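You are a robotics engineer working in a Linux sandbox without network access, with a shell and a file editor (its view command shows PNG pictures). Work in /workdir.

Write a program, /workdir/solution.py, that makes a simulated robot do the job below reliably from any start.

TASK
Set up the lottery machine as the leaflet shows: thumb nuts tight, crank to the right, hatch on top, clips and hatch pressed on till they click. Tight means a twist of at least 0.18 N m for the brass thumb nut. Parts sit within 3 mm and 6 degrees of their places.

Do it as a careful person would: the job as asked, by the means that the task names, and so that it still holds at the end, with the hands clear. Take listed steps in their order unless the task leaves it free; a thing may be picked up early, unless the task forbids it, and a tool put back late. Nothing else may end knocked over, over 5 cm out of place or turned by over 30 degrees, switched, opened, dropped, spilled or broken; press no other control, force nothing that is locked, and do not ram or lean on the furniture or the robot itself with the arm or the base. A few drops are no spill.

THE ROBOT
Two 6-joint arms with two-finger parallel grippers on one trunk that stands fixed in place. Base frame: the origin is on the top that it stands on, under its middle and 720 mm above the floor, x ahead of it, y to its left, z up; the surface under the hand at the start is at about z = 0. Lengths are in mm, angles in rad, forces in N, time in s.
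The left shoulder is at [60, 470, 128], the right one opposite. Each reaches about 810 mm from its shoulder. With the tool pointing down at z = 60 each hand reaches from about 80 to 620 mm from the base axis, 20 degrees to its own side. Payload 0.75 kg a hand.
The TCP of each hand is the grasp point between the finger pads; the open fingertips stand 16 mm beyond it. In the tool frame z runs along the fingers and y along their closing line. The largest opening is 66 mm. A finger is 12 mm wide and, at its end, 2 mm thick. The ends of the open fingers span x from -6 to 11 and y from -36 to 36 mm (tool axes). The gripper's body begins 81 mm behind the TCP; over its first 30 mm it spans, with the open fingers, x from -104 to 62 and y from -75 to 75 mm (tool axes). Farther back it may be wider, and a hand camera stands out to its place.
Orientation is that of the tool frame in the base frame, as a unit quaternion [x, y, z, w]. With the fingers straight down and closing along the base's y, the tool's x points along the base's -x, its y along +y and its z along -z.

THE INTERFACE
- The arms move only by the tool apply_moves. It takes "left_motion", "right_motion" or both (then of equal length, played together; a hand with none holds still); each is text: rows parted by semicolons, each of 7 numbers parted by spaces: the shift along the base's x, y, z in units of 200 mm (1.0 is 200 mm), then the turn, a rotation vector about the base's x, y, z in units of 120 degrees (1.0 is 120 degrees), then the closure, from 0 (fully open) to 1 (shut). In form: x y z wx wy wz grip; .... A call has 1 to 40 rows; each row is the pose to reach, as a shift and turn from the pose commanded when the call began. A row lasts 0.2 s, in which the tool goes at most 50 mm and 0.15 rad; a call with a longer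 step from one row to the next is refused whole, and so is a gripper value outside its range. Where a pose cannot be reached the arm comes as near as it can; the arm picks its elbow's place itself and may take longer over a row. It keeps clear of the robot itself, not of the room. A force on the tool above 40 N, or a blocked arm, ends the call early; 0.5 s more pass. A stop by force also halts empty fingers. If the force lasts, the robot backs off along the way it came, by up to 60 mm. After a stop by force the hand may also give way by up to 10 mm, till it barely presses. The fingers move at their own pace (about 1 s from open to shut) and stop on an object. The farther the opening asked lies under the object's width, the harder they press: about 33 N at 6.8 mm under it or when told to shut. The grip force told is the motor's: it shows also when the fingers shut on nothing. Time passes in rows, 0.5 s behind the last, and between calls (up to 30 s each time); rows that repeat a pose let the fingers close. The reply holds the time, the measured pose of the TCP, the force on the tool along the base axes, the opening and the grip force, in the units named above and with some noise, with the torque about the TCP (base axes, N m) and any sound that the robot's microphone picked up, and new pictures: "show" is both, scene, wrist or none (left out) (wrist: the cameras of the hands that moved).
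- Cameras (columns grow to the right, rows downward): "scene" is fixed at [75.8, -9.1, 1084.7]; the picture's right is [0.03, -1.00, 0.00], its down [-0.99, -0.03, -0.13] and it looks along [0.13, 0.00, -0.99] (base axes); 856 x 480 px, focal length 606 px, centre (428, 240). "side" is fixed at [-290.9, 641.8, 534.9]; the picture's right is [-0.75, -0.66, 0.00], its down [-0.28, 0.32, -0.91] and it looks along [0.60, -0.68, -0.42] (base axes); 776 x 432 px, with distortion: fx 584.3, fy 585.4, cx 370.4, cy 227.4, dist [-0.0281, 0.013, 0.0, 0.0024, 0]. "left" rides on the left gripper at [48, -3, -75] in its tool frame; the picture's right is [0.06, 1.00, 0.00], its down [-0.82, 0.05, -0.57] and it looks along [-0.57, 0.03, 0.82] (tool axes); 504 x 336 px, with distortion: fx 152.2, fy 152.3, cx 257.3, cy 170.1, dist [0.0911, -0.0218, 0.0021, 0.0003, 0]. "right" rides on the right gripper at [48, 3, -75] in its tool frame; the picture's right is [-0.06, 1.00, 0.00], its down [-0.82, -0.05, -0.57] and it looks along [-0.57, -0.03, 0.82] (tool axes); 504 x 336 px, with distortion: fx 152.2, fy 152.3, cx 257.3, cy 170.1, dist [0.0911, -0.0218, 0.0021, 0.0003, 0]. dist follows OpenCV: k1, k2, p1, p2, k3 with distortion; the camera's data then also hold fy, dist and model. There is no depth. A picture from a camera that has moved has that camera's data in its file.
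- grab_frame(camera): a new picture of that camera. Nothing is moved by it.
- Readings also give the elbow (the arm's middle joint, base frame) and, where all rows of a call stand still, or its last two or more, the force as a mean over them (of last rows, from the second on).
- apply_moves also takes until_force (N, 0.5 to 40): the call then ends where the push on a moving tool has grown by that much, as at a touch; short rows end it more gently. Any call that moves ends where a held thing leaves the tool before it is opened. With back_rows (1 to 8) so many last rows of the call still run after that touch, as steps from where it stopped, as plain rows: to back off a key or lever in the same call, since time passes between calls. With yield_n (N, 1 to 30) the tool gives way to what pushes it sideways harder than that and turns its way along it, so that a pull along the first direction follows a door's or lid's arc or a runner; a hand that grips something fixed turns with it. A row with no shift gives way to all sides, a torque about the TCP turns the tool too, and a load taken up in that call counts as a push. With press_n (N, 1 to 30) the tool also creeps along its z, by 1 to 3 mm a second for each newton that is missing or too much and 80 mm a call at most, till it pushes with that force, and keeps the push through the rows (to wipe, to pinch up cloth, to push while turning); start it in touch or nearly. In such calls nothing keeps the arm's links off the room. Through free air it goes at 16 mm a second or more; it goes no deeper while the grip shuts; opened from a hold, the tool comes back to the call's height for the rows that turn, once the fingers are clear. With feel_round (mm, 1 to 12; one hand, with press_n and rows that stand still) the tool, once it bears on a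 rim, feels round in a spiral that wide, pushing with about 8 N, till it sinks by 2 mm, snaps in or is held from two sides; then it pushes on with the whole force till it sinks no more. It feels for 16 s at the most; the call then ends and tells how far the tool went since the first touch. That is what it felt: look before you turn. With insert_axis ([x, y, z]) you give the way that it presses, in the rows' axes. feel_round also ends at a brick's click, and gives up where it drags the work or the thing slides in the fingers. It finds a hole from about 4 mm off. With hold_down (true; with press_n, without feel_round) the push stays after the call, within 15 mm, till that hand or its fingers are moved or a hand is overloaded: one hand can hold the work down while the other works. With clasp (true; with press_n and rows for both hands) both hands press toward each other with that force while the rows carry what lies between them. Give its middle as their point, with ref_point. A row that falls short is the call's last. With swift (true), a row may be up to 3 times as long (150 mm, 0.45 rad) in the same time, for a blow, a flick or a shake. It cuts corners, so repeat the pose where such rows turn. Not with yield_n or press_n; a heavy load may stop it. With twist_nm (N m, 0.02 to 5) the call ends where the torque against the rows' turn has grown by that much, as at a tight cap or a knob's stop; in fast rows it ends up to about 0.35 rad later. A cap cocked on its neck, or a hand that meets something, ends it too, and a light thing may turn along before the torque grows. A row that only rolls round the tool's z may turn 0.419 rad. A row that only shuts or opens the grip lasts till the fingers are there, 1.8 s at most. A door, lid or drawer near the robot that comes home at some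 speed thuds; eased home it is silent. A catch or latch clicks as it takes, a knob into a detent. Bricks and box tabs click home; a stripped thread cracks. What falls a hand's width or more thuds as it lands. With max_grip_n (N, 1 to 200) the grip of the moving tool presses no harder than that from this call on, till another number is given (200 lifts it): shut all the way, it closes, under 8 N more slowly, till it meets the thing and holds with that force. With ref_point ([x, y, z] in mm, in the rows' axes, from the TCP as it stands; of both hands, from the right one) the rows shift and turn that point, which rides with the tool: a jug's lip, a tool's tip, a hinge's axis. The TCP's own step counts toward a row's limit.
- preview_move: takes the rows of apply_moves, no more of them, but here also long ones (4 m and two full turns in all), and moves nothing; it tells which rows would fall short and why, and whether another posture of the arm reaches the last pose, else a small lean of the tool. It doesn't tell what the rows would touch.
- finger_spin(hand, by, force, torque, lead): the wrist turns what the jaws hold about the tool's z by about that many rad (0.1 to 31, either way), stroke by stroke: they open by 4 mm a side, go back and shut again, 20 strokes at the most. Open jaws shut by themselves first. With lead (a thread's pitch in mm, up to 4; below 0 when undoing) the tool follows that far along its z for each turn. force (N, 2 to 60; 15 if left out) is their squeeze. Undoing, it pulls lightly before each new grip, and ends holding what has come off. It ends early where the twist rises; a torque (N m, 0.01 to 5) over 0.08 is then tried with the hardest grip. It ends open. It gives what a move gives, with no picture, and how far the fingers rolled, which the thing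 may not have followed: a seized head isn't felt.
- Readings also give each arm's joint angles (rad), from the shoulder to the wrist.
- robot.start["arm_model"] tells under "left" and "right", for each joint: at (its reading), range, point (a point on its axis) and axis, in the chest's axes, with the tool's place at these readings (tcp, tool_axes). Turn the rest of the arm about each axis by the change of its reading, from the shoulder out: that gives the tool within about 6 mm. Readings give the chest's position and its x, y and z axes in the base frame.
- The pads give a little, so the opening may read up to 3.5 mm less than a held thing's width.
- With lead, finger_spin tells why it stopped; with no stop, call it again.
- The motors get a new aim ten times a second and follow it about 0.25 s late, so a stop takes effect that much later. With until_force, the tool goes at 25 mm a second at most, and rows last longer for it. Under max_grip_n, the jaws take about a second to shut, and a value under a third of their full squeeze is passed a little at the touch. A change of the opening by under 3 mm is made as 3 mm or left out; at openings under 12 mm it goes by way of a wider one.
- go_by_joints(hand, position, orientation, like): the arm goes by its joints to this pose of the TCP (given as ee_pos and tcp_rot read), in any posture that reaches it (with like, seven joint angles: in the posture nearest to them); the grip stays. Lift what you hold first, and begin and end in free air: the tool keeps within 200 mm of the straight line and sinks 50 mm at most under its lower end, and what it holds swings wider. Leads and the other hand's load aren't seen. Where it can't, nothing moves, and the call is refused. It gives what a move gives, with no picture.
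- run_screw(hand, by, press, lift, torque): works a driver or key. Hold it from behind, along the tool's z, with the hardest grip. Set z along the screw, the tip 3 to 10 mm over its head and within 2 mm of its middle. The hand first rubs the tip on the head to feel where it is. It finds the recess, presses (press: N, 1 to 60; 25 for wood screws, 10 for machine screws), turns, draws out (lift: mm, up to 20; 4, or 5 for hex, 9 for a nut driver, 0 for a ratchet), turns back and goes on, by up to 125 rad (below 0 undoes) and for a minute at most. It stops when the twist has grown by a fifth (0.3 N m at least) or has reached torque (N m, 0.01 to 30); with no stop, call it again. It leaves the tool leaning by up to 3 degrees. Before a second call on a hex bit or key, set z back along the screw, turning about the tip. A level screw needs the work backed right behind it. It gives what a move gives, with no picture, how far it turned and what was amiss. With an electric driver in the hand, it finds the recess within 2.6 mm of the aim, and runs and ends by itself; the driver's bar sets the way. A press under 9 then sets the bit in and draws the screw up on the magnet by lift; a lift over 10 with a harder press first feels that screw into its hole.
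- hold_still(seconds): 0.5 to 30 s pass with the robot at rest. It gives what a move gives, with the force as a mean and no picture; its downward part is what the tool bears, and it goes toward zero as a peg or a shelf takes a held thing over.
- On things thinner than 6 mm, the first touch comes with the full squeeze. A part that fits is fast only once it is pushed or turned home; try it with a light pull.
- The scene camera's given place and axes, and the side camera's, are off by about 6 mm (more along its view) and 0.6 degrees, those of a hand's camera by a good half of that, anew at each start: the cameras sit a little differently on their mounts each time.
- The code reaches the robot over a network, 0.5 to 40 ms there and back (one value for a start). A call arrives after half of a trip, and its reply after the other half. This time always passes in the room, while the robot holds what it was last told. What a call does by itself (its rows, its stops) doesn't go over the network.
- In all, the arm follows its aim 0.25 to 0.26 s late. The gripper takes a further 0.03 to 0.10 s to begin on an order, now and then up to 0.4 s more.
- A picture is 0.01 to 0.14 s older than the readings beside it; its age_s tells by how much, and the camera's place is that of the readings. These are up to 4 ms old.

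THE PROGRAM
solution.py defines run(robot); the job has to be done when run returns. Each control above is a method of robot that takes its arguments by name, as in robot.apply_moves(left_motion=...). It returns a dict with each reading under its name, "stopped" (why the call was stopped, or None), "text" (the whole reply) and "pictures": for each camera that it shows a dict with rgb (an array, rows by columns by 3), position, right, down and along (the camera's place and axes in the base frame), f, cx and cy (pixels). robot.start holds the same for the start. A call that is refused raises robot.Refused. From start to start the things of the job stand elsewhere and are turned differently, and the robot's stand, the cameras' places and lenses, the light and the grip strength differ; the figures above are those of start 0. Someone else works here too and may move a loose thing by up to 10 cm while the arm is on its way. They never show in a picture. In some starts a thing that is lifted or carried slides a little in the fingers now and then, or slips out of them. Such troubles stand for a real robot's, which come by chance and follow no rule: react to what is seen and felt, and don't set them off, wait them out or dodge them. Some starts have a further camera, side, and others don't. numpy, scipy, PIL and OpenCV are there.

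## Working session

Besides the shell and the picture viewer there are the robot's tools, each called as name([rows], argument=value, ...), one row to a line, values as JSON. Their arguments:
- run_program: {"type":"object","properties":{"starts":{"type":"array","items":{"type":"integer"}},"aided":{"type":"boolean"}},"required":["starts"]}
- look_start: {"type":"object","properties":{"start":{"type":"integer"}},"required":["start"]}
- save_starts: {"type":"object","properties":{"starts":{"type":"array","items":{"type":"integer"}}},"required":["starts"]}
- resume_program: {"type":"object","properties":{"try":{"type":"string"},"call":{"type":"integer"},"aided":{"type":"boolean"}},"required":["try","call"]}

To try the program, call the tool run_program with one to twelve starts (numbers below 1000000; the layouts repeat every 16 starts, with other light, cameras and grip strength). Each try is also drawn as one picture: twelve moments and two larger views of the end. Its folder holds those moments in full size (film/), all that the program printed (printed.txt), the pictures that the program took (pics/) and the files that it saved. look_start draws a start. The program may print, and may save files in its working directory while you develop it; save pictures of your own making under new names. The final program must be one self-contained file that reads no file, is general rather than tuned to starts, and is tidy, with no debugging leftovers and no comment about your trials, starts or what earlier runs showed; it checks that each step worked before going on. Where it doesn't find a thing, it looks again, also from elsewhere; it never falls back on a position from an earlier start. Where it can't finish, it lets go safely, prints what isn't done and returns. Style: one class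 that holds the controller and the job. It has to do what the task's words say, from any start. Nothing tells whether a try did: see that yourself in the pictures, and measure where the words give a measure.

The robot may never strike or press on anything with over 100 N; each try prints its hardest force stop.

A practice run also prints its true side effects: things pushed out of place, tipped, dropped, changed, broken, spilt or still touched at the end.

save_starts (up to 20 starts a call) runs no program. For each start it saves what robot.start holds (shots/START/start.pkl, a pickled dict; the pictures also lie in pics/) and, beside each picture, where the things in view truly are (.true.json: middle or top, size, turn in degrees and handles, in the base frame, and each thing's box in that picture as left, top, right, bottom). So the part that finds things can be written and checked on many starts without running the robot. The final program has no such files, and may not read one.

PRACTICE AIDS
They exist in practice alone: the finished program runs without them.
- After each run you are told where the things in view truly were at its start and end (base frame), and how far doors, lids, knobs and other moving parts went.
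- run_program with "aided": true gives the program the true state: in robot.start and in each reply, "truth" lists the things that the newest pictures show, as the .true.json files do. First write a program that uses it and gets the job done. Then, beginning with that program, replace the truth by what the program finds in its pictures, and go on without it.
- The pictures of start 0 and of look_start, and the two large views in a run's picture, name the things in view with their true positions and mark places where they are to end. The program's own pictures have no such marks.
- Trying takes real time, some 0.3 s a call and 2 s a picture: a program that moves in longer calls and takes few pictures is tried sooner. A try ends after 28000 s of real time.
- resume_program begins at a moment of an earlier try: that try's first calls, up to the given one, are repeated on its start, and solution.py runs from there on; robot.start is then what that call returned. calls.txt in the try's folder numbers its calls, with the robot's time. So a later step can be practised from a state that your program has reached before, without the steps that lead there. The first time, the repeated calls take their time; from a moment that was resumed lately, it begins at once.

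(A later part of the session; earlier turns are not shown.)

View /workdir/tmp/scenes0.png

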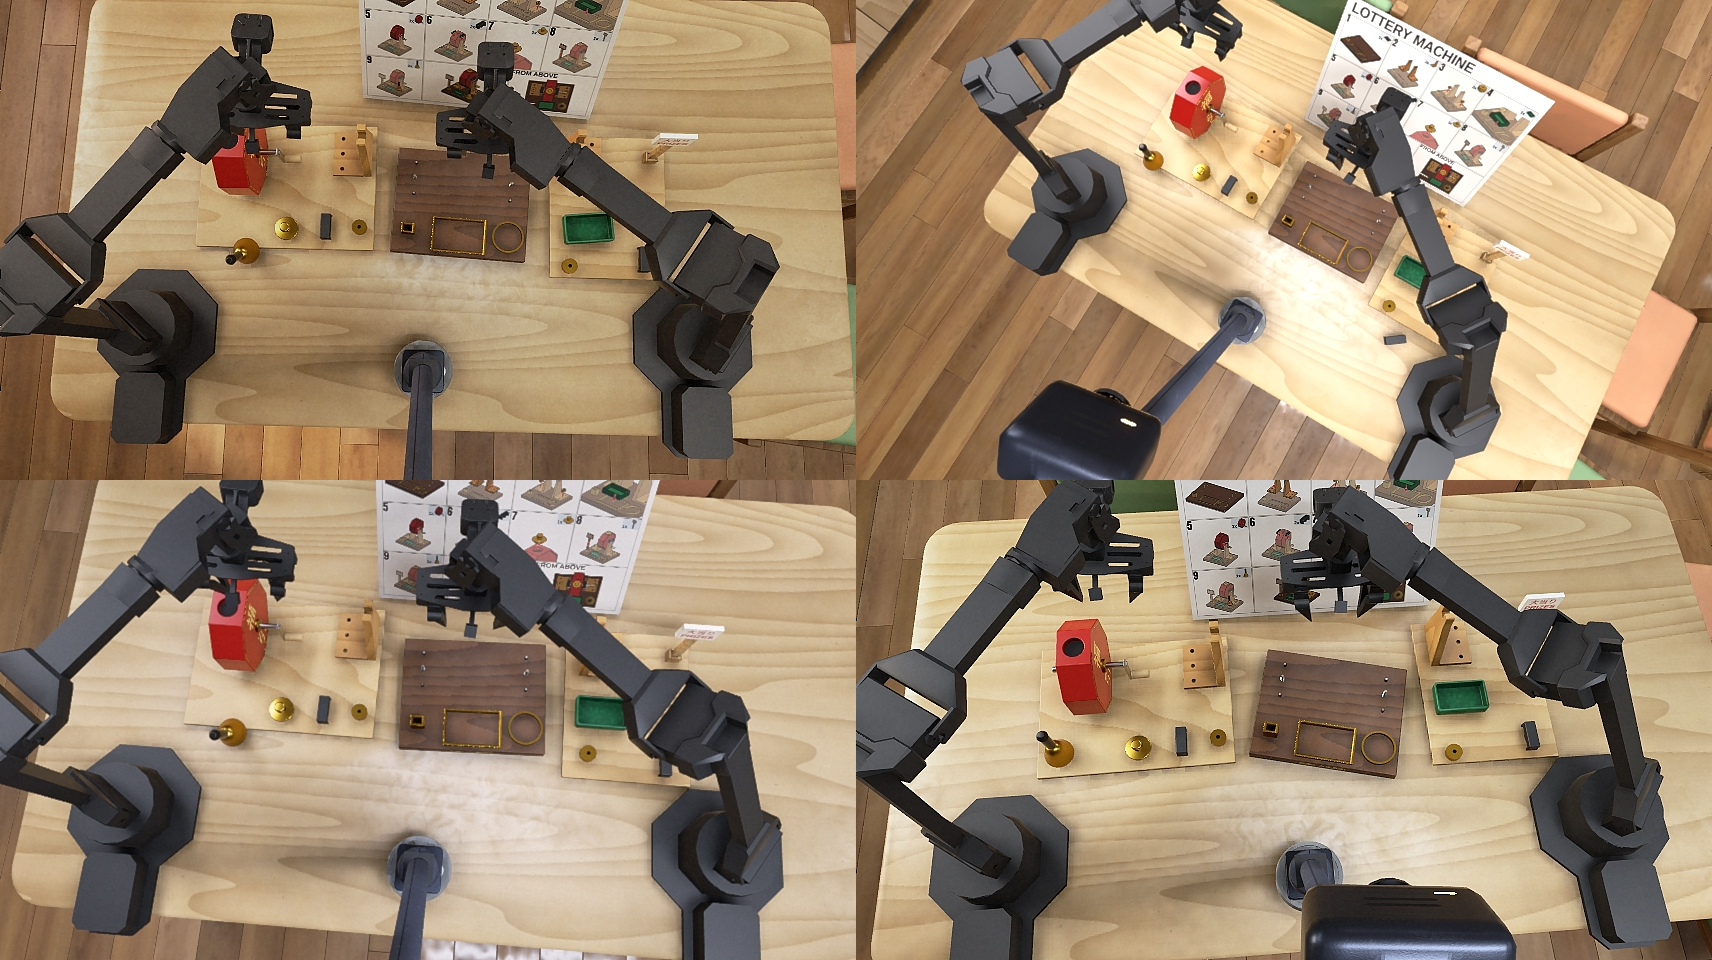

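View /workdir/tmp/scenes1.png

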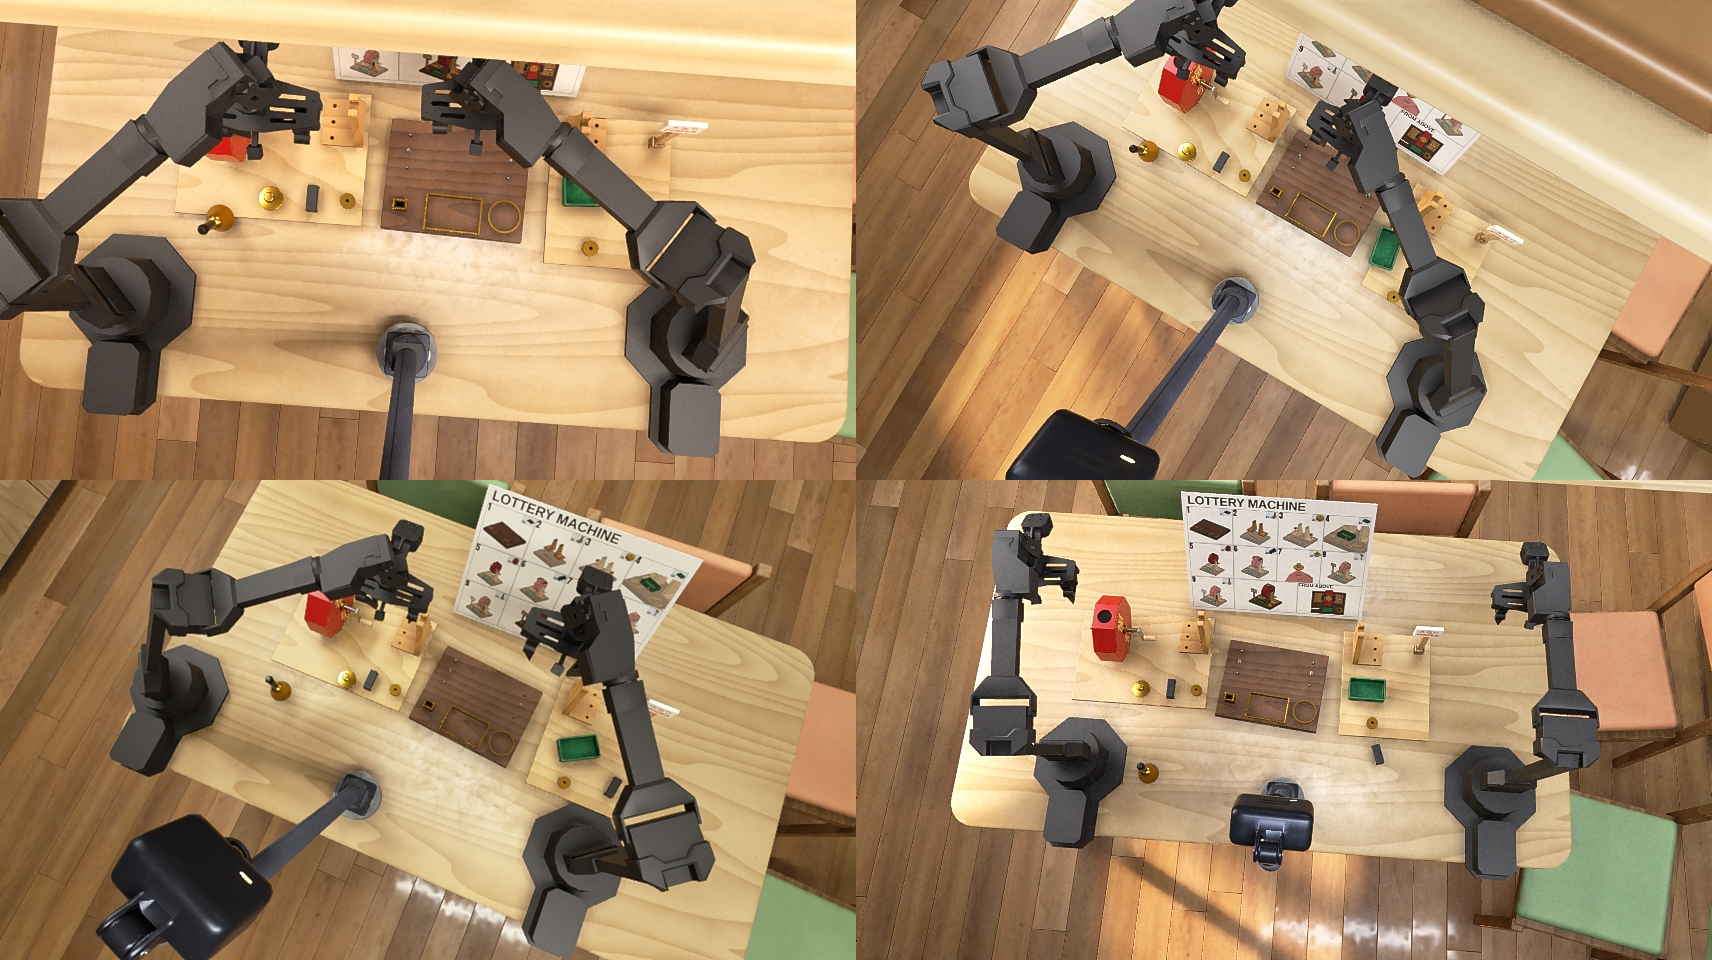

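View /workdir/tmp/scenes2.png

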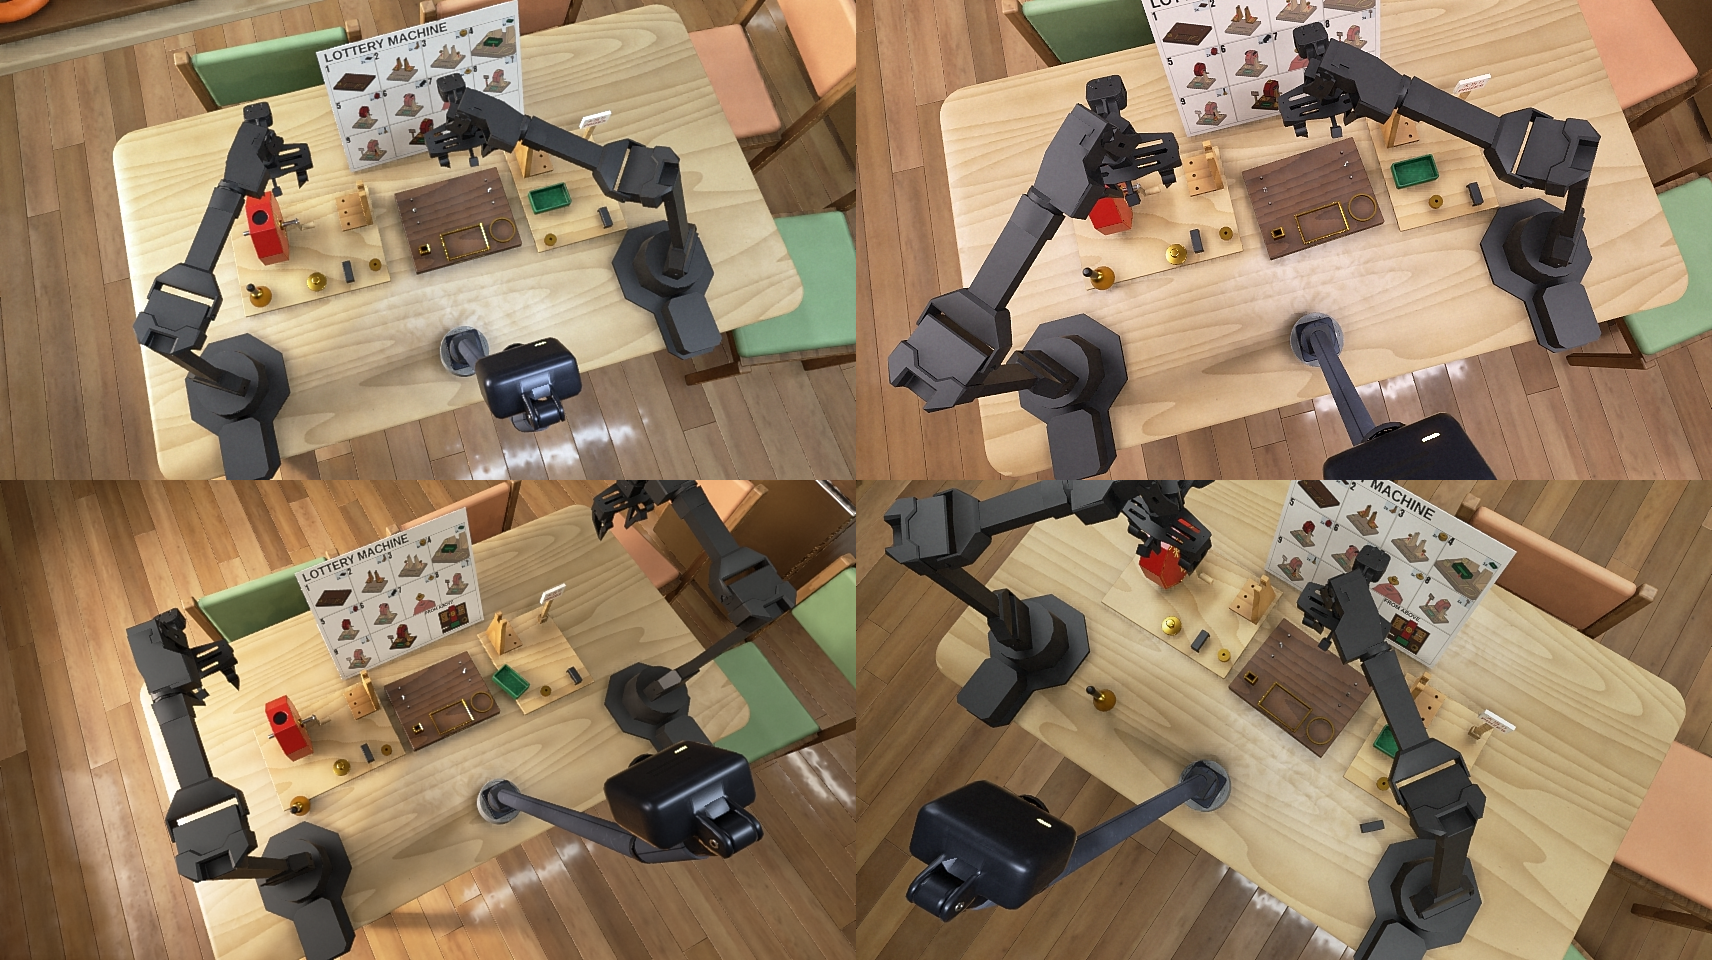

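View /workdir/tmp/scenes3.png

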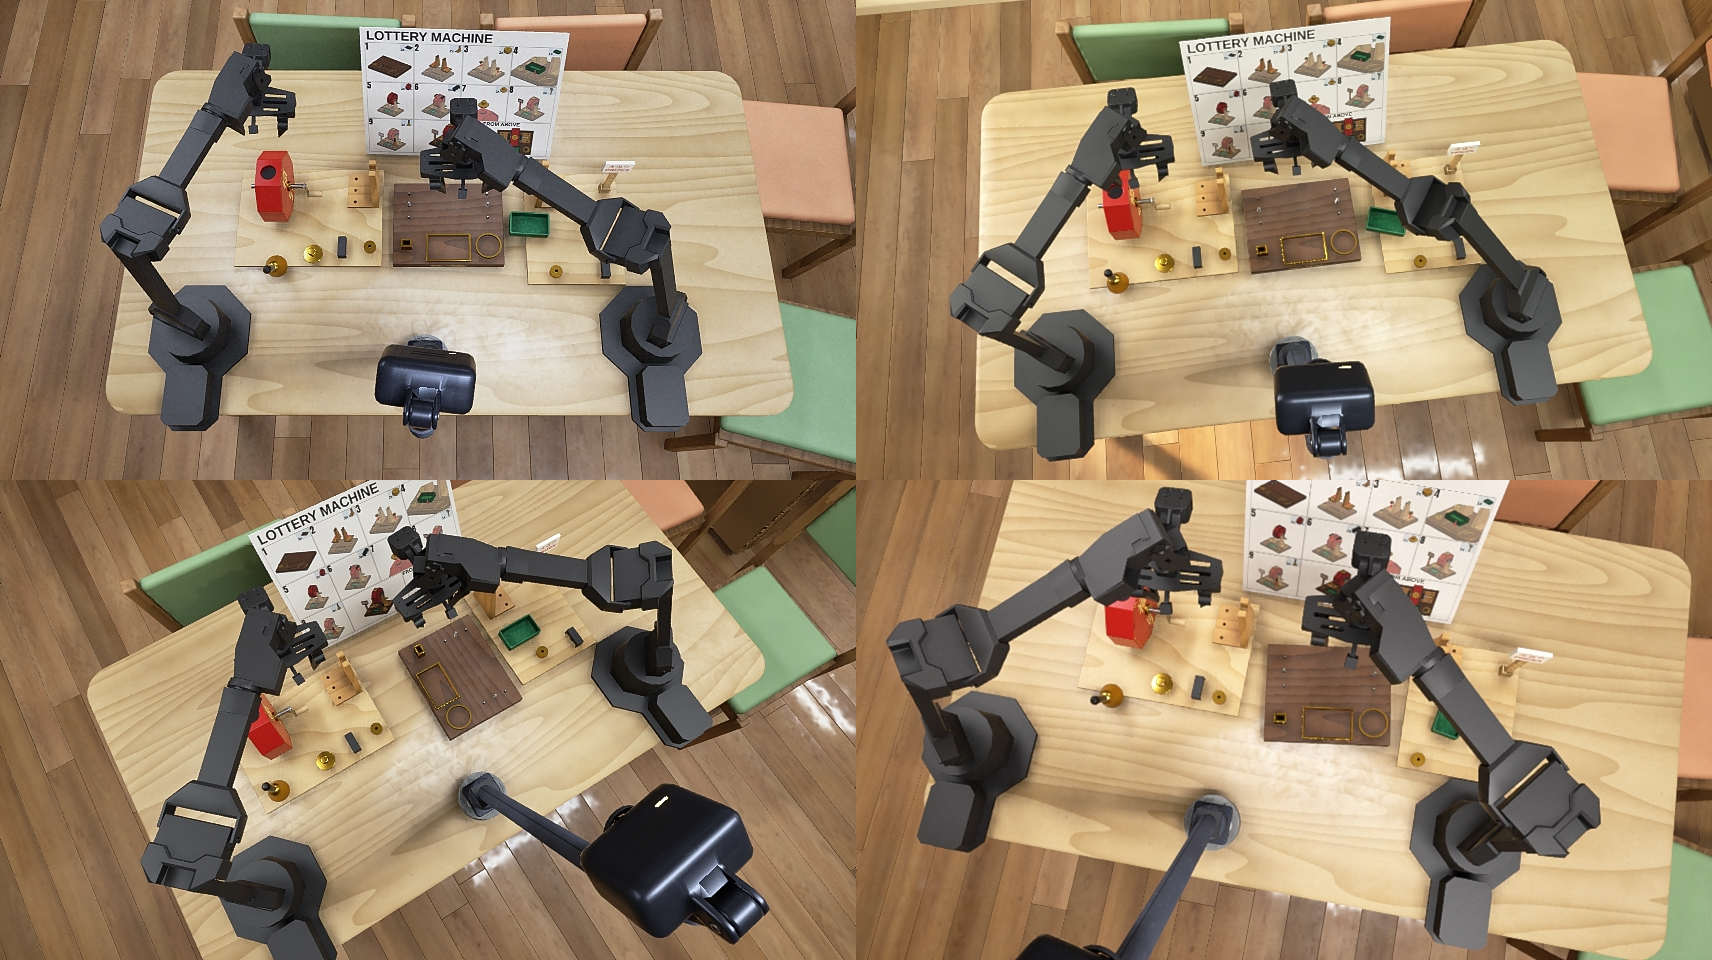

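look_start(start=7)

```text
time_s: 0.0
left_ee_pos: [338.8, 483.7, 284.8]
left_tcp_rot: [0.0, 1.0, -0.001, -0.01]
left_contact_force: [0.5, -0.6, 0.7]
left_moment: [0.01, 0.05, -0.01]
left_grip_width: 65.9
left_finger_force: 0.0
left_joint angles: [-0.049, -0.237, 0.0, 1.637, 0.002, 1.761, -0.049]
left_elbow: [46.9, 469.0, 433.8]
right_ee_pos: [394.9, -469.8, 202.5]
right_tcp_rot: [-0.003, 1.0, -0.001, -0.01]
right_contact_force: [0.6, -0.1, -0.1]
right_moment: [0.02, -0.03, 0.0]
right_grip_width: 65.9
right_finger_force: 0.1
right_joint angles: [0.002, -0.065, 0.0, 1.731, -0.002, 1.494, -0.005]
right_elbow: [99.9, -469.9, 431.1]
chest position: [-0.1, -0.1, 128.2]
chest axes: [[1.0, 0.0, 0.0], [0.0, 1.0, 0.0], [0.0, 0.0, 1.0]]
pictures: runs/002_start7/pics/000_scene.png, runs/002_start7/pics/000_right.png, runs/002_start7/pics/000_left.png, runs/002_start7/pics/000_side.png
```

```bash
cd /workdir; python3 -c "
from PIL import Image
W=Image.new('RGB',(776*2,432*3))
for i,s in enumerate([7,10,1,14,6,12]):
    im=Image.open(f'shots/{s}/pics/000_side.png'); print(im.size)
    W.paste(im,((i%2)*776,(i//2)*432))
W.save('tmp/sides.png')
"
```

```text
(776, 432)
(776, 432)
(776, 432)
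(776, 432)
(776, 432)
(776, 432)
```

View /workdir/tmp/sides.png

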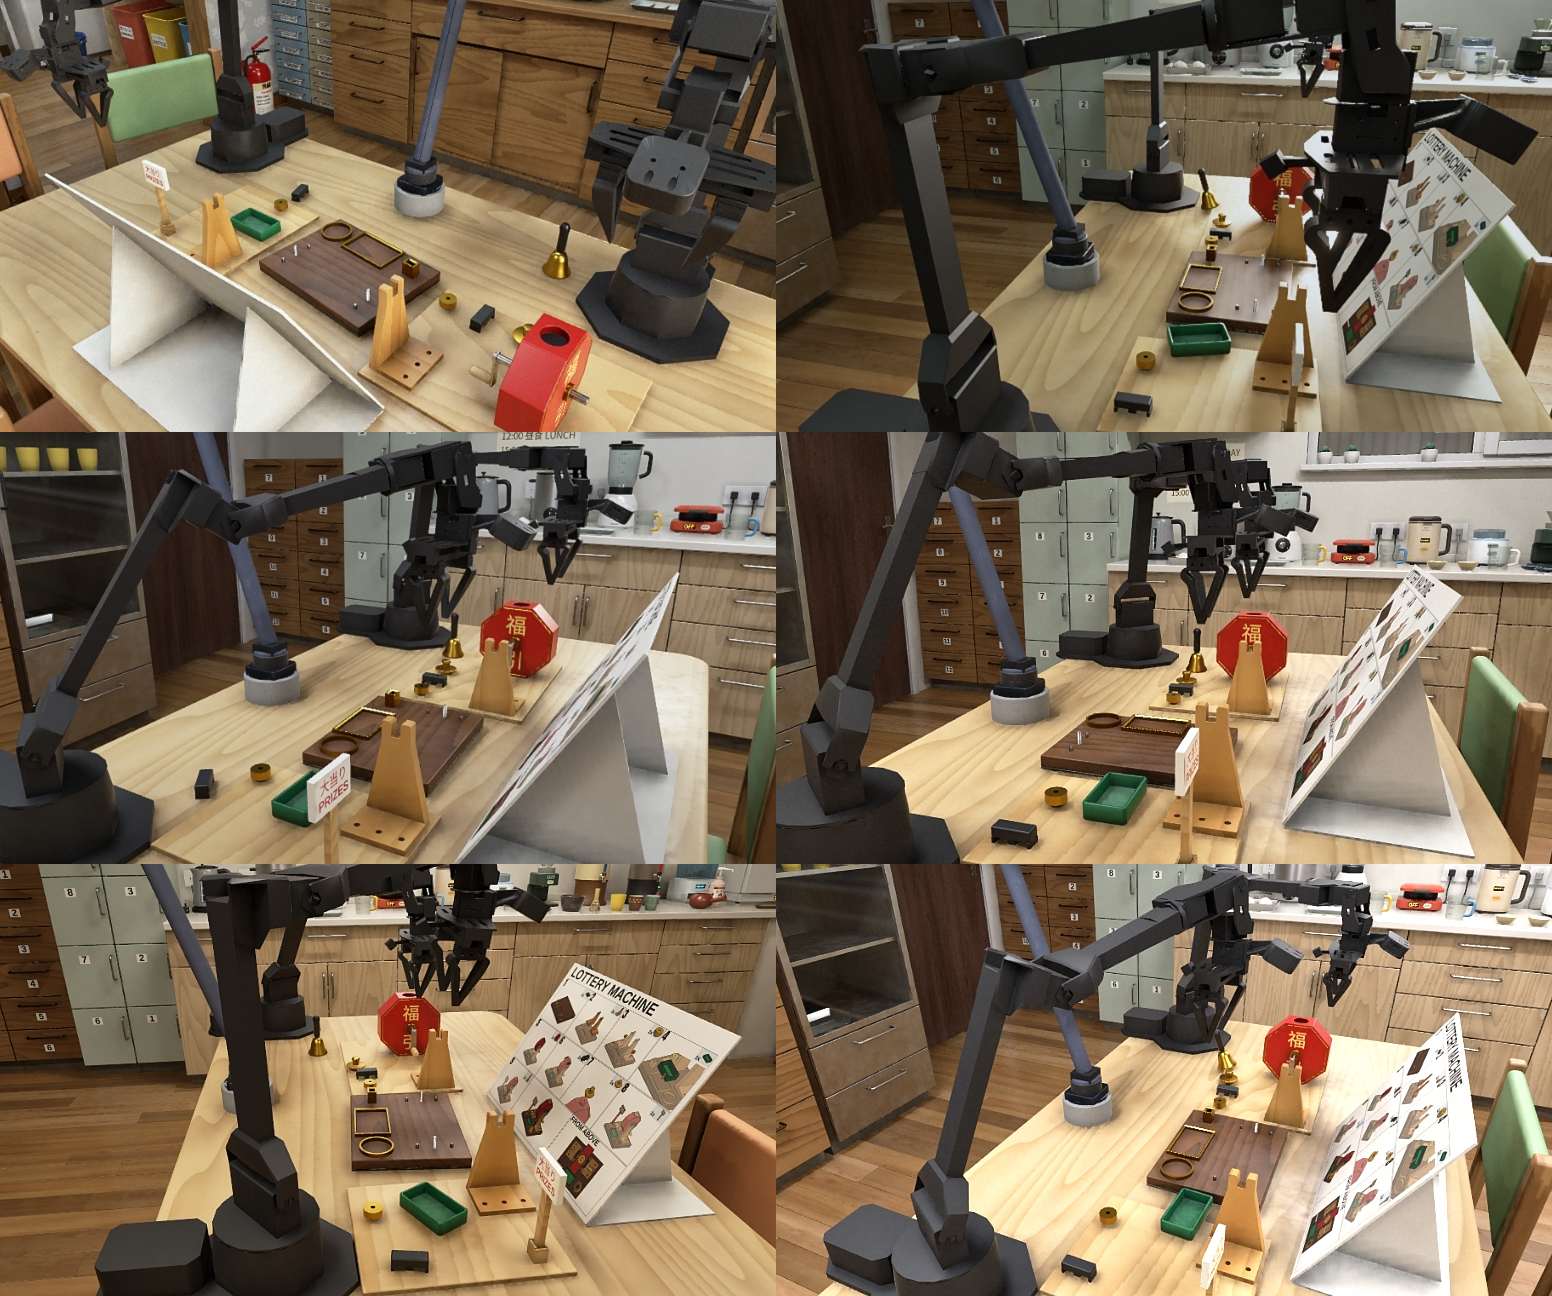

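View /workdir/runs/002_start7/pics/000_scene.png

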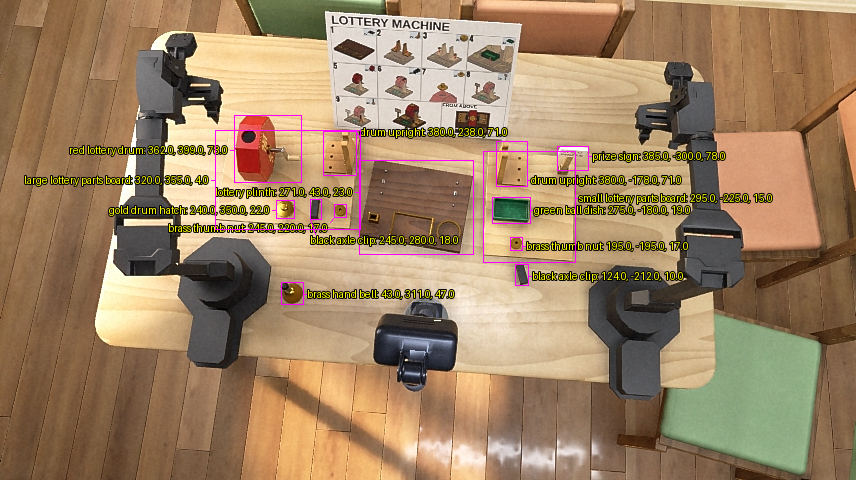

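```bash
cd /workdir; ls -R runs | head -30; python3 -c "
import pickle,numpy as np
np.set_printoptions(precision=4,suppress=True)
for s in range(16):
    d=pickle.load(open(f'shots/{s}/start.pkl','rb'))
    from scipy.spatial.transform import Rotation as R
    for h in ['left','right']:
        p=d['pictures'][h]; Rt=R.from_quat(d[h+'_tcp_rot']).as_matrix()
        print(s,h,Rt.T@(p['position']-np.array(d[h+'_ee_pos'])),Rt.T@p['right'],Rt.T@p['along'],p['f'],p['fy'],p['cx'],p['cy'],p['dist'])
"
```

```text
runs:
002_start7

runs/002_start7:
pics

runs/002_start7/pics:
000_left.json
000_left.png
000_right.json
000_right.png
000_scene.json
000_scene.png
000_side.json
000_side.png
0 left [ 48.5035  -2.4285 -75.5737] [0.0607 0.9981 0.0018] [-0.5748  0.0335  0.8176] 152.2 152.3 257.3 170.1 [ 0.0911 -0.0218  0.0021  0.0003  0.    ]
0 right [ 48.457    4.2914 -74.2988] [-0.0604  0.9982  0.0005] [-0.5747 -0.0352  0.8176] 152.2 152.3 257.3 170.1 [ 0.0911 -0.0218  0.0021  0.0003  0.    ]
1 left [ 48.8382  -2.1937 -74.4521] [0.0589 0.9982 0.0001] [-0.5747  0.0339  0.8177] 152.2 152.3 257.3 170.1 [ 0.0911 -0.0218  0.0021  0.0003  0.    ]
1 right [ 46.7157   3.8194 -74.7307] [-0.0592  0.9982  0.0003] [-0.5753 -0.0343  0.8172] 152.2 152.3 257.3 170.1 [ 0.0911 -0.0218  0.0021  0.0003  0.    ]
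2 left [ 48.1025  -2.7787 -75.5777] [0.0609 0.9981 0.0012] [-0.5741  0.034   0.8181] 152.2 152.3 257.3 170.1 [ 0.0911 -0.0218  0.0021  0.0003  0.    ]
2 right [ 48.7099   3.5956 -74.2081] [-0.0598  0.9982  0.0005] [-0.5738 -0.0348  0.8182] 152.2 152.3 257.3 170.1 [ 0.0911 -0.0218  0.0021  0.0003  0.    ]
3 left [ 48.451   -2.5909 -74.976 ] [ 0.0588  0.9983 -0.0003] [-0.5751  0.0341  0.8173] 152.2 152.3 257.3 170.1 [ 0.0911 -0.0218  0.0021  0.0003  0.    ]
3 right [ 48.1104   3.8866 -74.4224] [-0.059   0.9982 -0.0015] [-0.5744 -0.0327  0.8179] 152.2 152.3 257.3 170.1 [ 0.0911 -0.0218  0.0021  0.0003  0.    ]
4 left [ 48.2016  -1.8761 -75.6652] [0.0603 0.9982 0.0016] [-0.5728  0.0333  0.8191] 152.2 152.3 257.3 170.1 [ 0.0911 -0.0218  0.0021  0.0003  0.    ]
4 right [ 47.4055   4.234  -74.2283] [-0.0589  0.9982  0.0007] [-0.5729 -0.0343  0.819 ] 152.2 152.3 257.3 170.1 [ 0.0911 -0.0218  0.0021  0.0003  0.    ]
5 left [ 48.4955  -2.3271 -75.3716] [ 0.0598  0.9983 -0.0005] [-0.5735  0.0348  0.8184] 152.2 152.3 257.3 170.1 [ 0.0911 -0.0218  0.0021  0.0003  0.    ]
5 right [ 47.8043   4.486  -74.3386] [-0.0617  0.9981 -0.0019] [-0.5726 -0.0339  0.8192] 152.2 152.3 257.3 170.1 [ 0.0911 -0.0218  0.0021  0.0003  0.    ]
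6 left [ 47.4277  -3.4611 -75.4238] [0.06   0.9981 0.0011] [-0.573   0.0335  0.8189] 152.2 152.3 257.3 170.1 [ 0.0911 -0.0218  0.0021  0.0003  0.    ]
6 right [ 48.2358   1.6467 -74.261 ] [-0.0602  0.9982  0.001 ] [-0.5726 -0.0354  0.8191] 152.2 152.3 257.3 170.1 [ 0.0911 -0.0218  0.0021  0.0003  0.    ]
7 left [ 48.8223  -2.6522 -75.6336] [0.0612 0.9981 0.0007] [-0.5754  0.0346  0.8171] 152.2 152.3 257.3 170.1 [ 0.0911 -0.0218  0.0021  0.0003  0.    ]
7 right [ 47.9658   4.5341 -74.1643] [-0.0585  0.9983  0.0002] [-0.5759 -0.0339  0.8168] 152.2 152.3 257.3 170.1 [ 0.0911 -0.0218  0.0021  0.0003  0.    ]
8 left [ 48.4956  -2.8852 -75.1725] [0.0597 0.9981 0.0004] [-0.5739  0.034   0.8182] 152.2 152.3 257.3 170.1 [ 0.0911 -0.0218  0.0021  0.0003  0.    ]
8 right [ 48.7122   4.1854 -74.72  ] [-0.0609  0.9981 -0.0009] [-0.5738 -0.0343  0.8184] 152.2 152.3 257.3 170.1 [ 0.0911 -0.0218  0.0021  0.0003  0.    ]
9 left [ 47.4906  -3.1301 -75.2023] [0.0615 0.9981 0.0011] [-0.573   0.0345  0.8188] 152.2 152.3 257.3 170.1 [ 0.0911 -0.0218  0.0021  0.0003  0.    ]
9 right [ 47.527    2.0298 -74.4871] [-0.06    0.9982 -0.0007] [-0.5734 -0.0338  0.8187] 152.2 152.3 257.3 170.1 [ 0.0911 -0.0218  0.0021  0.0003  0.    ]
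10 left [ 48.4136  -2.4435 -75.4518] [0.0603 0.9982 0.0005] [-0.575   0.0344  0.8173] 152.2 152.3 257.3 170.1 [ 0.0911 -0.0218  0.0021  0.0003  0.    ]
10 right [ 48.1966   4.4503 -74.3601] [-0.059   0.9983 -0.0005] [-0.574  -0.0337  0.8182] 152.2 152.3 257.3 170.1 [ 0.0911 -0.0218  0.0021  0.0003  0.    ]
11 left [ 47.6915  -3.63   -75.39  ] [0.0587 0.9983 0.0012] [-0.5735  0.0327  0.8185] 152.2 152.3 257.3 170.1 [ 0.0911 -0.0218  0.0021  0.0003  0.    ]
11 right [ 49.1249   1.7483 -74.1595] [-0.0611  0.9982 -0.0006] [-0.5738 -0.0347  0.8183] 152.2 152.3 257.3 170.1 [ 0.0911 -0.0218  0.0021  0.0003  0.    ]
12 left [ 46.7577  -3.0858 -75.3973] [ 0.0592  0.9982 -0.0024] [-0.5736  0.036   0.8183] 152.2 152.3 257.3 170.1 [ 0.0911 -0.0218  0.0021  0.0003  0.    ]
12 right [ 47.3319   1.1841 -74.3652] [-0.0598  0.9982 -0.002 ] [-0.5736 -0.0327  0.8185] 152.2 152.3 257.3 170.1 [ 0.0911 -0.0218  0.0021  0.0003  0.    ]
13 left [ 47.4018  -2.9759 -75.5912] [0.0611 0.9981 0.0013] [-0.5746  0.0341  0.8178] 152.2 152.3 257.3 170.1 [ 0.0911 -0.0218  0.0021  0.0003  0.    ]
13 right [ 47.3244   1.5866 -74.0875] [-0.059   0.9983  0.0003] [-0.5741 -0.0343  0.818 ] 152.2 152.3 257.3 170.1 [ 0.0911 -0.0218  0.0021  0.0003  0.    ]
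14 left [ 48.6075  -2.2261 -75.7692] [ 0.0587  0.9983 -0.0001] [-0.5742  0.0339  0.8181] 152.2 152.3 257.3 170.1 [ 0.0911 -0.0218  0.0021  0.0003  0.    ]
14 right [ 47.8522   4.8342 -74.3393] [-0.0612  0.9981 -0.0009] [-0.5748 -0.0346  0.8175] 152.2 152.3 257.3 170.1 [ 0.0911 -0.0218  0.0021  0.0003  0.    ]
15 left [ 48.7356  -2.5233 -75.3792] [0.06   0.9982 0.0004] [-0.575   0.0344  0.8174] 152.2 152.3 257.3 170.1 [ 0.0911 -0.0218  0.0021  0.0003  0.    ]
15 right [ 48.377    3.9482 -74.286 ] [-0.0607  0.9982 -0.0004] [-0.5738 -0.0346  0.8182] 152.2 152.3 257.3 170.1 [ 0.0911 -0.0218  0.0021  0.0003  0.    ]
```

```bash
mkdir -p /workdir/dev && cd /workdir && cat > dev/xlib.py <<'EOF'
import numpy as np, pickle, os, time, json
from scipy.spatial.transform import Rotation as Rot
np.set_printoptions(precision=2, suppress=True, linewidth=200)
DOWN = np.diag([-1., 1., -1.])
def rz(d): return Rot.from_euler('z', d, degrees=True).as_matrix()
def ry(d): return Rot.from_euler('y', d, degrees=True).as_matrix()
def rx(d): return Rot.from_euler('x', d, degrees=True).as_matrix()
class X:
    def __init__(s, robot):
        s.r = robot; s.last = robot.start; s.n = 0
        s.grip = {h: 0. for h in ('left', 'right')}
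        s.cmd = {h: s.pose(h) for h in ('left', 'right')}
    def pose(s, h):
        return np.array(s.last[h + '_ee_pos'], float), Rot.from_quat(s.last[h + '_tcp_rot']).as_matrix()
    def go(s, h, p=None, R=None, g=None, v=40., w=0.13, hold=0, **kw):
        p0, R0 = s.cmd[h]
        p = p0 if p is None else np.array(p, float); R = R0 if R is None else R
        if g is not None: s.grip[h] = g
        d = p - p0; rv = Rot.from_matrix(R @ R0.T).as_rotvec()
        n = max(1, int(np.ceil(max(np.linalg.norm(d) / v, np.linalg.norm(rv) / w))))
        ts = [(i + 1) / n for i in range(n)] + [1.] * hold
        rows = ';'.join(' '.join('%.6f' % x for x in [*(d * t / 200), *(rv * t / np.radians(120)), s.grip[h]]) for t in ts)
        s.last = s.r.apply_moves(**{h + '_motion': rows}, **kw)
        s.cmd[h] = (p, R)
        pm, Rm = s.pose(h)
        print(h, 'to', p, 'err', pm - p, np.degrees(Rot.from_matrix(Rm @ R.T).as_rotvec()), 'F', s.last[h + '_contact_force'], 'w', s.last[h + '_grip_width'], s.last['stopped'])
        return s.last
    def snap(s, cam, tag=''):
        r = s.r.grab_frame(camera=cam)
        d = dict(r); d['reading'] = {k: v for k, v in s.last.items() if k != 'pictures'}; d['cam'] = cam; d['tag'] = tag
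        pickle.dump(d, open('snap_%03d.pkl' % s.n, 'wb')); s.n += 1
        return r
EOF
cat > dev/e1.py <<'EOF'
def run(robot):
    print(os.getcwd(), os.listdir('.'), os.path.exists('/workdir/dev/xlib.py'), os.cpu_count())
    print(robot.start.get('truth'))
    print([a for a in dir(robot) if not a.startswith('__')])
    x = X(robot)
    x.go('left', [330, 480, 300], DOWN)
    x.go('right', [300, -200, 300], DOWN)
    r = x.snap('scene')
    print({k: v for k, v in r.items() if k != 'pictures'})
    # leaflet
    L = [t for t in robot.start['truth']] if isinstance(robot.start['truth'], list) else None
    R = ry(-35) @ DOWN
    for z, xx in ((215, 500), (150, 455), (85, 410)):
        for y in (-190, -95, 0, 95):
            x.go('right', [xx, y - 10, z], R, hold=2)
            x.snap('right', 'leaf')
    x.go('right', [300, 0, 250], DOWN)
EOF
cat dev/xlib.py dev/e1.py > solution.py; python3 -c "
import json
for s in (2,5,11,12): print([t for t in json.load(open(f'/workdir/shots/{s}/pics/000_scene.true.json'))['things'] if 'leaflet' in t['name']])"
```

```text
[{'name': 'lottery machine leaflet', 'centre': [555.0, -100.0, 133.0], 'size': [420.0, 193.0, 265.0], 'yaw': -90.0, 'tilt': 0, 'foot_top_z': [0.0, 265.0], 'box': [376, 0, 660, 134]}]
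[{'name': 'lottery machine leaflet', 'centre': [574.0, -55.0, 133.0], 'size': [420.0, 193.0, 265.0], 'yaw': -93.0, 'tilt': 0, 'foot_top_z': [0.0, 265.0], 'box': [428, 32, 626, 176]}]
[{'name': 'lottery machine leaflet', 'centre': [555.0, -50.0, 133.0], 'size': [420.0, 193.0, 265.0], 'yaw': -90.0, 'tilt': 0, 'foot_top_z': [0.0, 265.0], 'box': [408, 0, 660, 189]}]
[{'name': 'lottery machine leaflet', 'centre': [565.0, -76.0, 133.0], 'size': [420.0, 193.0, 265.0], 'yaw': -92.0, 'tilt': 0, 'foot_top_z': [0.0, 265.0], 'box': [359, 27, 570, 160]}]
```

run_program(starts=[11], aided=true)

```text
start 11: the program ran to its end; ended at 25 s after 28 calls; force stops 0; side effects: none; picture: runs/003_start11/film.png
truly, at the start (base frame, mm): lottery plinth middle [278.0, -52.0, 23.0], turned -95.0 degrees; drum upright middle [380.0, 138.0, 71.0], turned 90.0 degrees; drum upright middle [380.0, -278.0, 71.0], turned -90.0 degrees; red lottery drum middle [362.0, 299.0, 78.0], turned -90.0 degrees; green ball dish middle [275.0, -280.0, 19.0], turned -90.0 degrees; prize sign middle [385.0, -400.0, 78.0], turned -90.0 degrees; brass hand bell middle [34.0, 279.0, 47.0], turned 133.0 degrees; brass thumb nut middle [245.0, 120.0, 17.0], turned -90.0 degrees; black axle clip middle [245.0, 180.0, 18.0], turned -90.0 degrees; brass thumb nut middle [195.0, -295.0, 17.0], turned -90.0 degrees; black axle clip middle [112.0, -320.0, 10.0], turned -136.0 degrees; gold drum hatch middle [240.0, 250.0, 22.0], turned -90.0 degrees; lottery machine leaflet middle [555.0, -50.0, 133.0], turned -90.0 degrees; large lottery parts board middle [320.0, 255.0, 4.0], turned -90.0 degrees; small lottery parts board middle [295.0, -325.0, 15.0], turned -90.0 degrees
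truly, at the end (base frame, mm): lottery plinth middle [278.0, -52.0, 23.0], turned -95.0 degrees; drum upright middle [380.0, 138.0, 71.0], turned 90.0 degrees; drum upright middle [359.0, -396.0, 71.0], turned -91.0 degrees; red lottery drum middle [362.0, 299.0, 78.0], turned -90.0 degrees; green ball dish middle [293.0, -308.0, 19.0], turned -99.0 degrees; prize sign middle [384.0, -444.0, 78.0], turned -99.0 degrees; brass hand bell middle [34.0, 279.0, 47.0], turned 133.0 degrees; brass thumb nut middle [245.0, 120.0, 17.0], turned -90.0 degrees; black axle clip middle [245.0, 180.0, 18.0], turned -90.0 degrees; brass thumb nut middle [212.0, -311.0, 17.0], turned -99.0 degrees; black axle clip middle [112.0, -320.0, 10.0], turned -136.0 degrees; gold drum hatch middle [240.0, 250.0, 22.0], turned -90.0 degrees; lottery machine leaflet middle [555.0, -50.0, 133.0], turned -90.0 degrees; small lottery parts board middle [307.0, -356.0, 15.0], turned -99.0 degrees; large lottery parts board middle [320.0, 255.0, 4.0], turned -90.0 degrees
t', 'centre': [245.0, 120.0, 17.0], 'size': [27.0, 27.0, 17.0], 'yaw': -90.0, 'tilt': 0, 'foot_top_z': [8.0, 25.0]}, {'name': 'black axle clip', 'centre': [245.0, 180.0, 18.0], 'size': [18.0, 45.0, 19.0], 'yaw': -90.0, 'tilt': 0, 'foot_top_z': [8.0, 27.0]}, {'name': 'brass thumb nut', 'centre': [195.0, -295.0, 17.0], 'size': [27.0, 27.0, 17.0], 'yaw': -90.0, 'tilt': 0, 'foot_top_z': [8.0, 25.0]}, {'name': 'black axle clip', 'centre': [112.0, -320.0, 10.0], 'size': [18.0, 45.0, 19.0], 'yaw': -136.0, 'tilt': 0, 'foot_top_z': [0.0, 19.0]}, {'name': 'gold drum hatch', 'centre': [240.0, 250.0, 22.0], 'size': [42.0, 42.0, 28.0], 'yaw': -90.0, 'tilt': 0, 'foot_top_z': [8.0, 36.0]}, {'name': 'small lottery parts board', 'centre': [295.0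, -325.0, 15.0], 'size': [210.0, 260.0, 30.0], 'yaw': -90.0, 'tilt': 0, 'foot_top_z': [0.0, 30.0]}, {'name': 'lottery machine leaflet', 'centre': [555.0, -50.0, 133.0], 'size': [420.0, 193.0, 265.0], 'yaw': -90.0, 'tilt': 0, 'foot_top_z': [0.0, 265.0]}, {'name': 'large lottery parts board', 'centre': [320.0, 255.0, 4.0], 'size': [320.0, 230.0, 8.0], 'yaw': -90.0, 'tilt': 0, 'foot_top_z': [0.0, 8.0]}]}
right to [ 500. -200.  215.] err [-2.2  3.1  4.4] [0.78 0.09 0.97] F [-0.1, -0.1, 5.0] w 66.0 None
right to [ 500. -105.  215.] err [-2.4 -2.8 -2.2] [0.23 0.56 0.79] F [-8.2, -10.9, -3.8] w 66.0 None
right to [500. -10. 215.] err [ -2.4 -12.5  -3.9] [0.12 0.56 0.76] F [-6.5, -10.1, -3.2] w 66.0 None
right to [500.  85. 215.] err [  -0.9 -105.9   -4.5] [0.22 0.34 0.43] F [-2.1, -3.3, 1.0] w 66.0 None
right to [ 455. -200.  150.] err [  -3.4 -103.5   -1.7] [0.41 0.45 0.61] F [7.3, 5.2, 0.8] w 66.0 None
right to [ 455. -105.  150.] err [  -6.  -108.6    0.2] [0.23 0.2  0.79] F [-5.9, -6.1, -1.8] w 66.0 None
right to [455. -10. 150.] err [  -5.6 -108.5   -2.6] [-0.02  0.2   0.83] F [-5.4, -8.2, -1.0] w 66.0 None
right to [455.  85. 150.] err [  -5.  -109.5   -3.2] [-0.03 -0.17  0.47] F [-7.4, -12.4, -2.9] w 66.0 None
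right to [ 410. -200.   85.] err [  -4.4 -106.2    2.6] [ 0.59 -0.02  0.79] F [5.5, 5.6, -1.0] w 66.0 None
right to [ 410. -105.   85.] err [  -5.9 -110.1    2.6] [ 0.12 -0.06  0.76] F [-4.0, -6.7, -0.1] w 66.0 None
right to [410. -10.  85.] err [  -4.3 -110.6    1.3] [-0.13 -0.17  0.8 ] F [-4.4, -8.1, 0.1] w 66.0 None
right to [410.  85.  85.] err [  -3.1 -109.6   -1.7] [-0.03 -0.17  0.47] F [-5.6, -11.2, -0.9] w 66.0 None
right to [300.   0. 250.] err [  -2.1 -102.3   -7.8] [-0.57  0.    0.11] F [0.1, 0.5, -4.0] w 66.0 None
```

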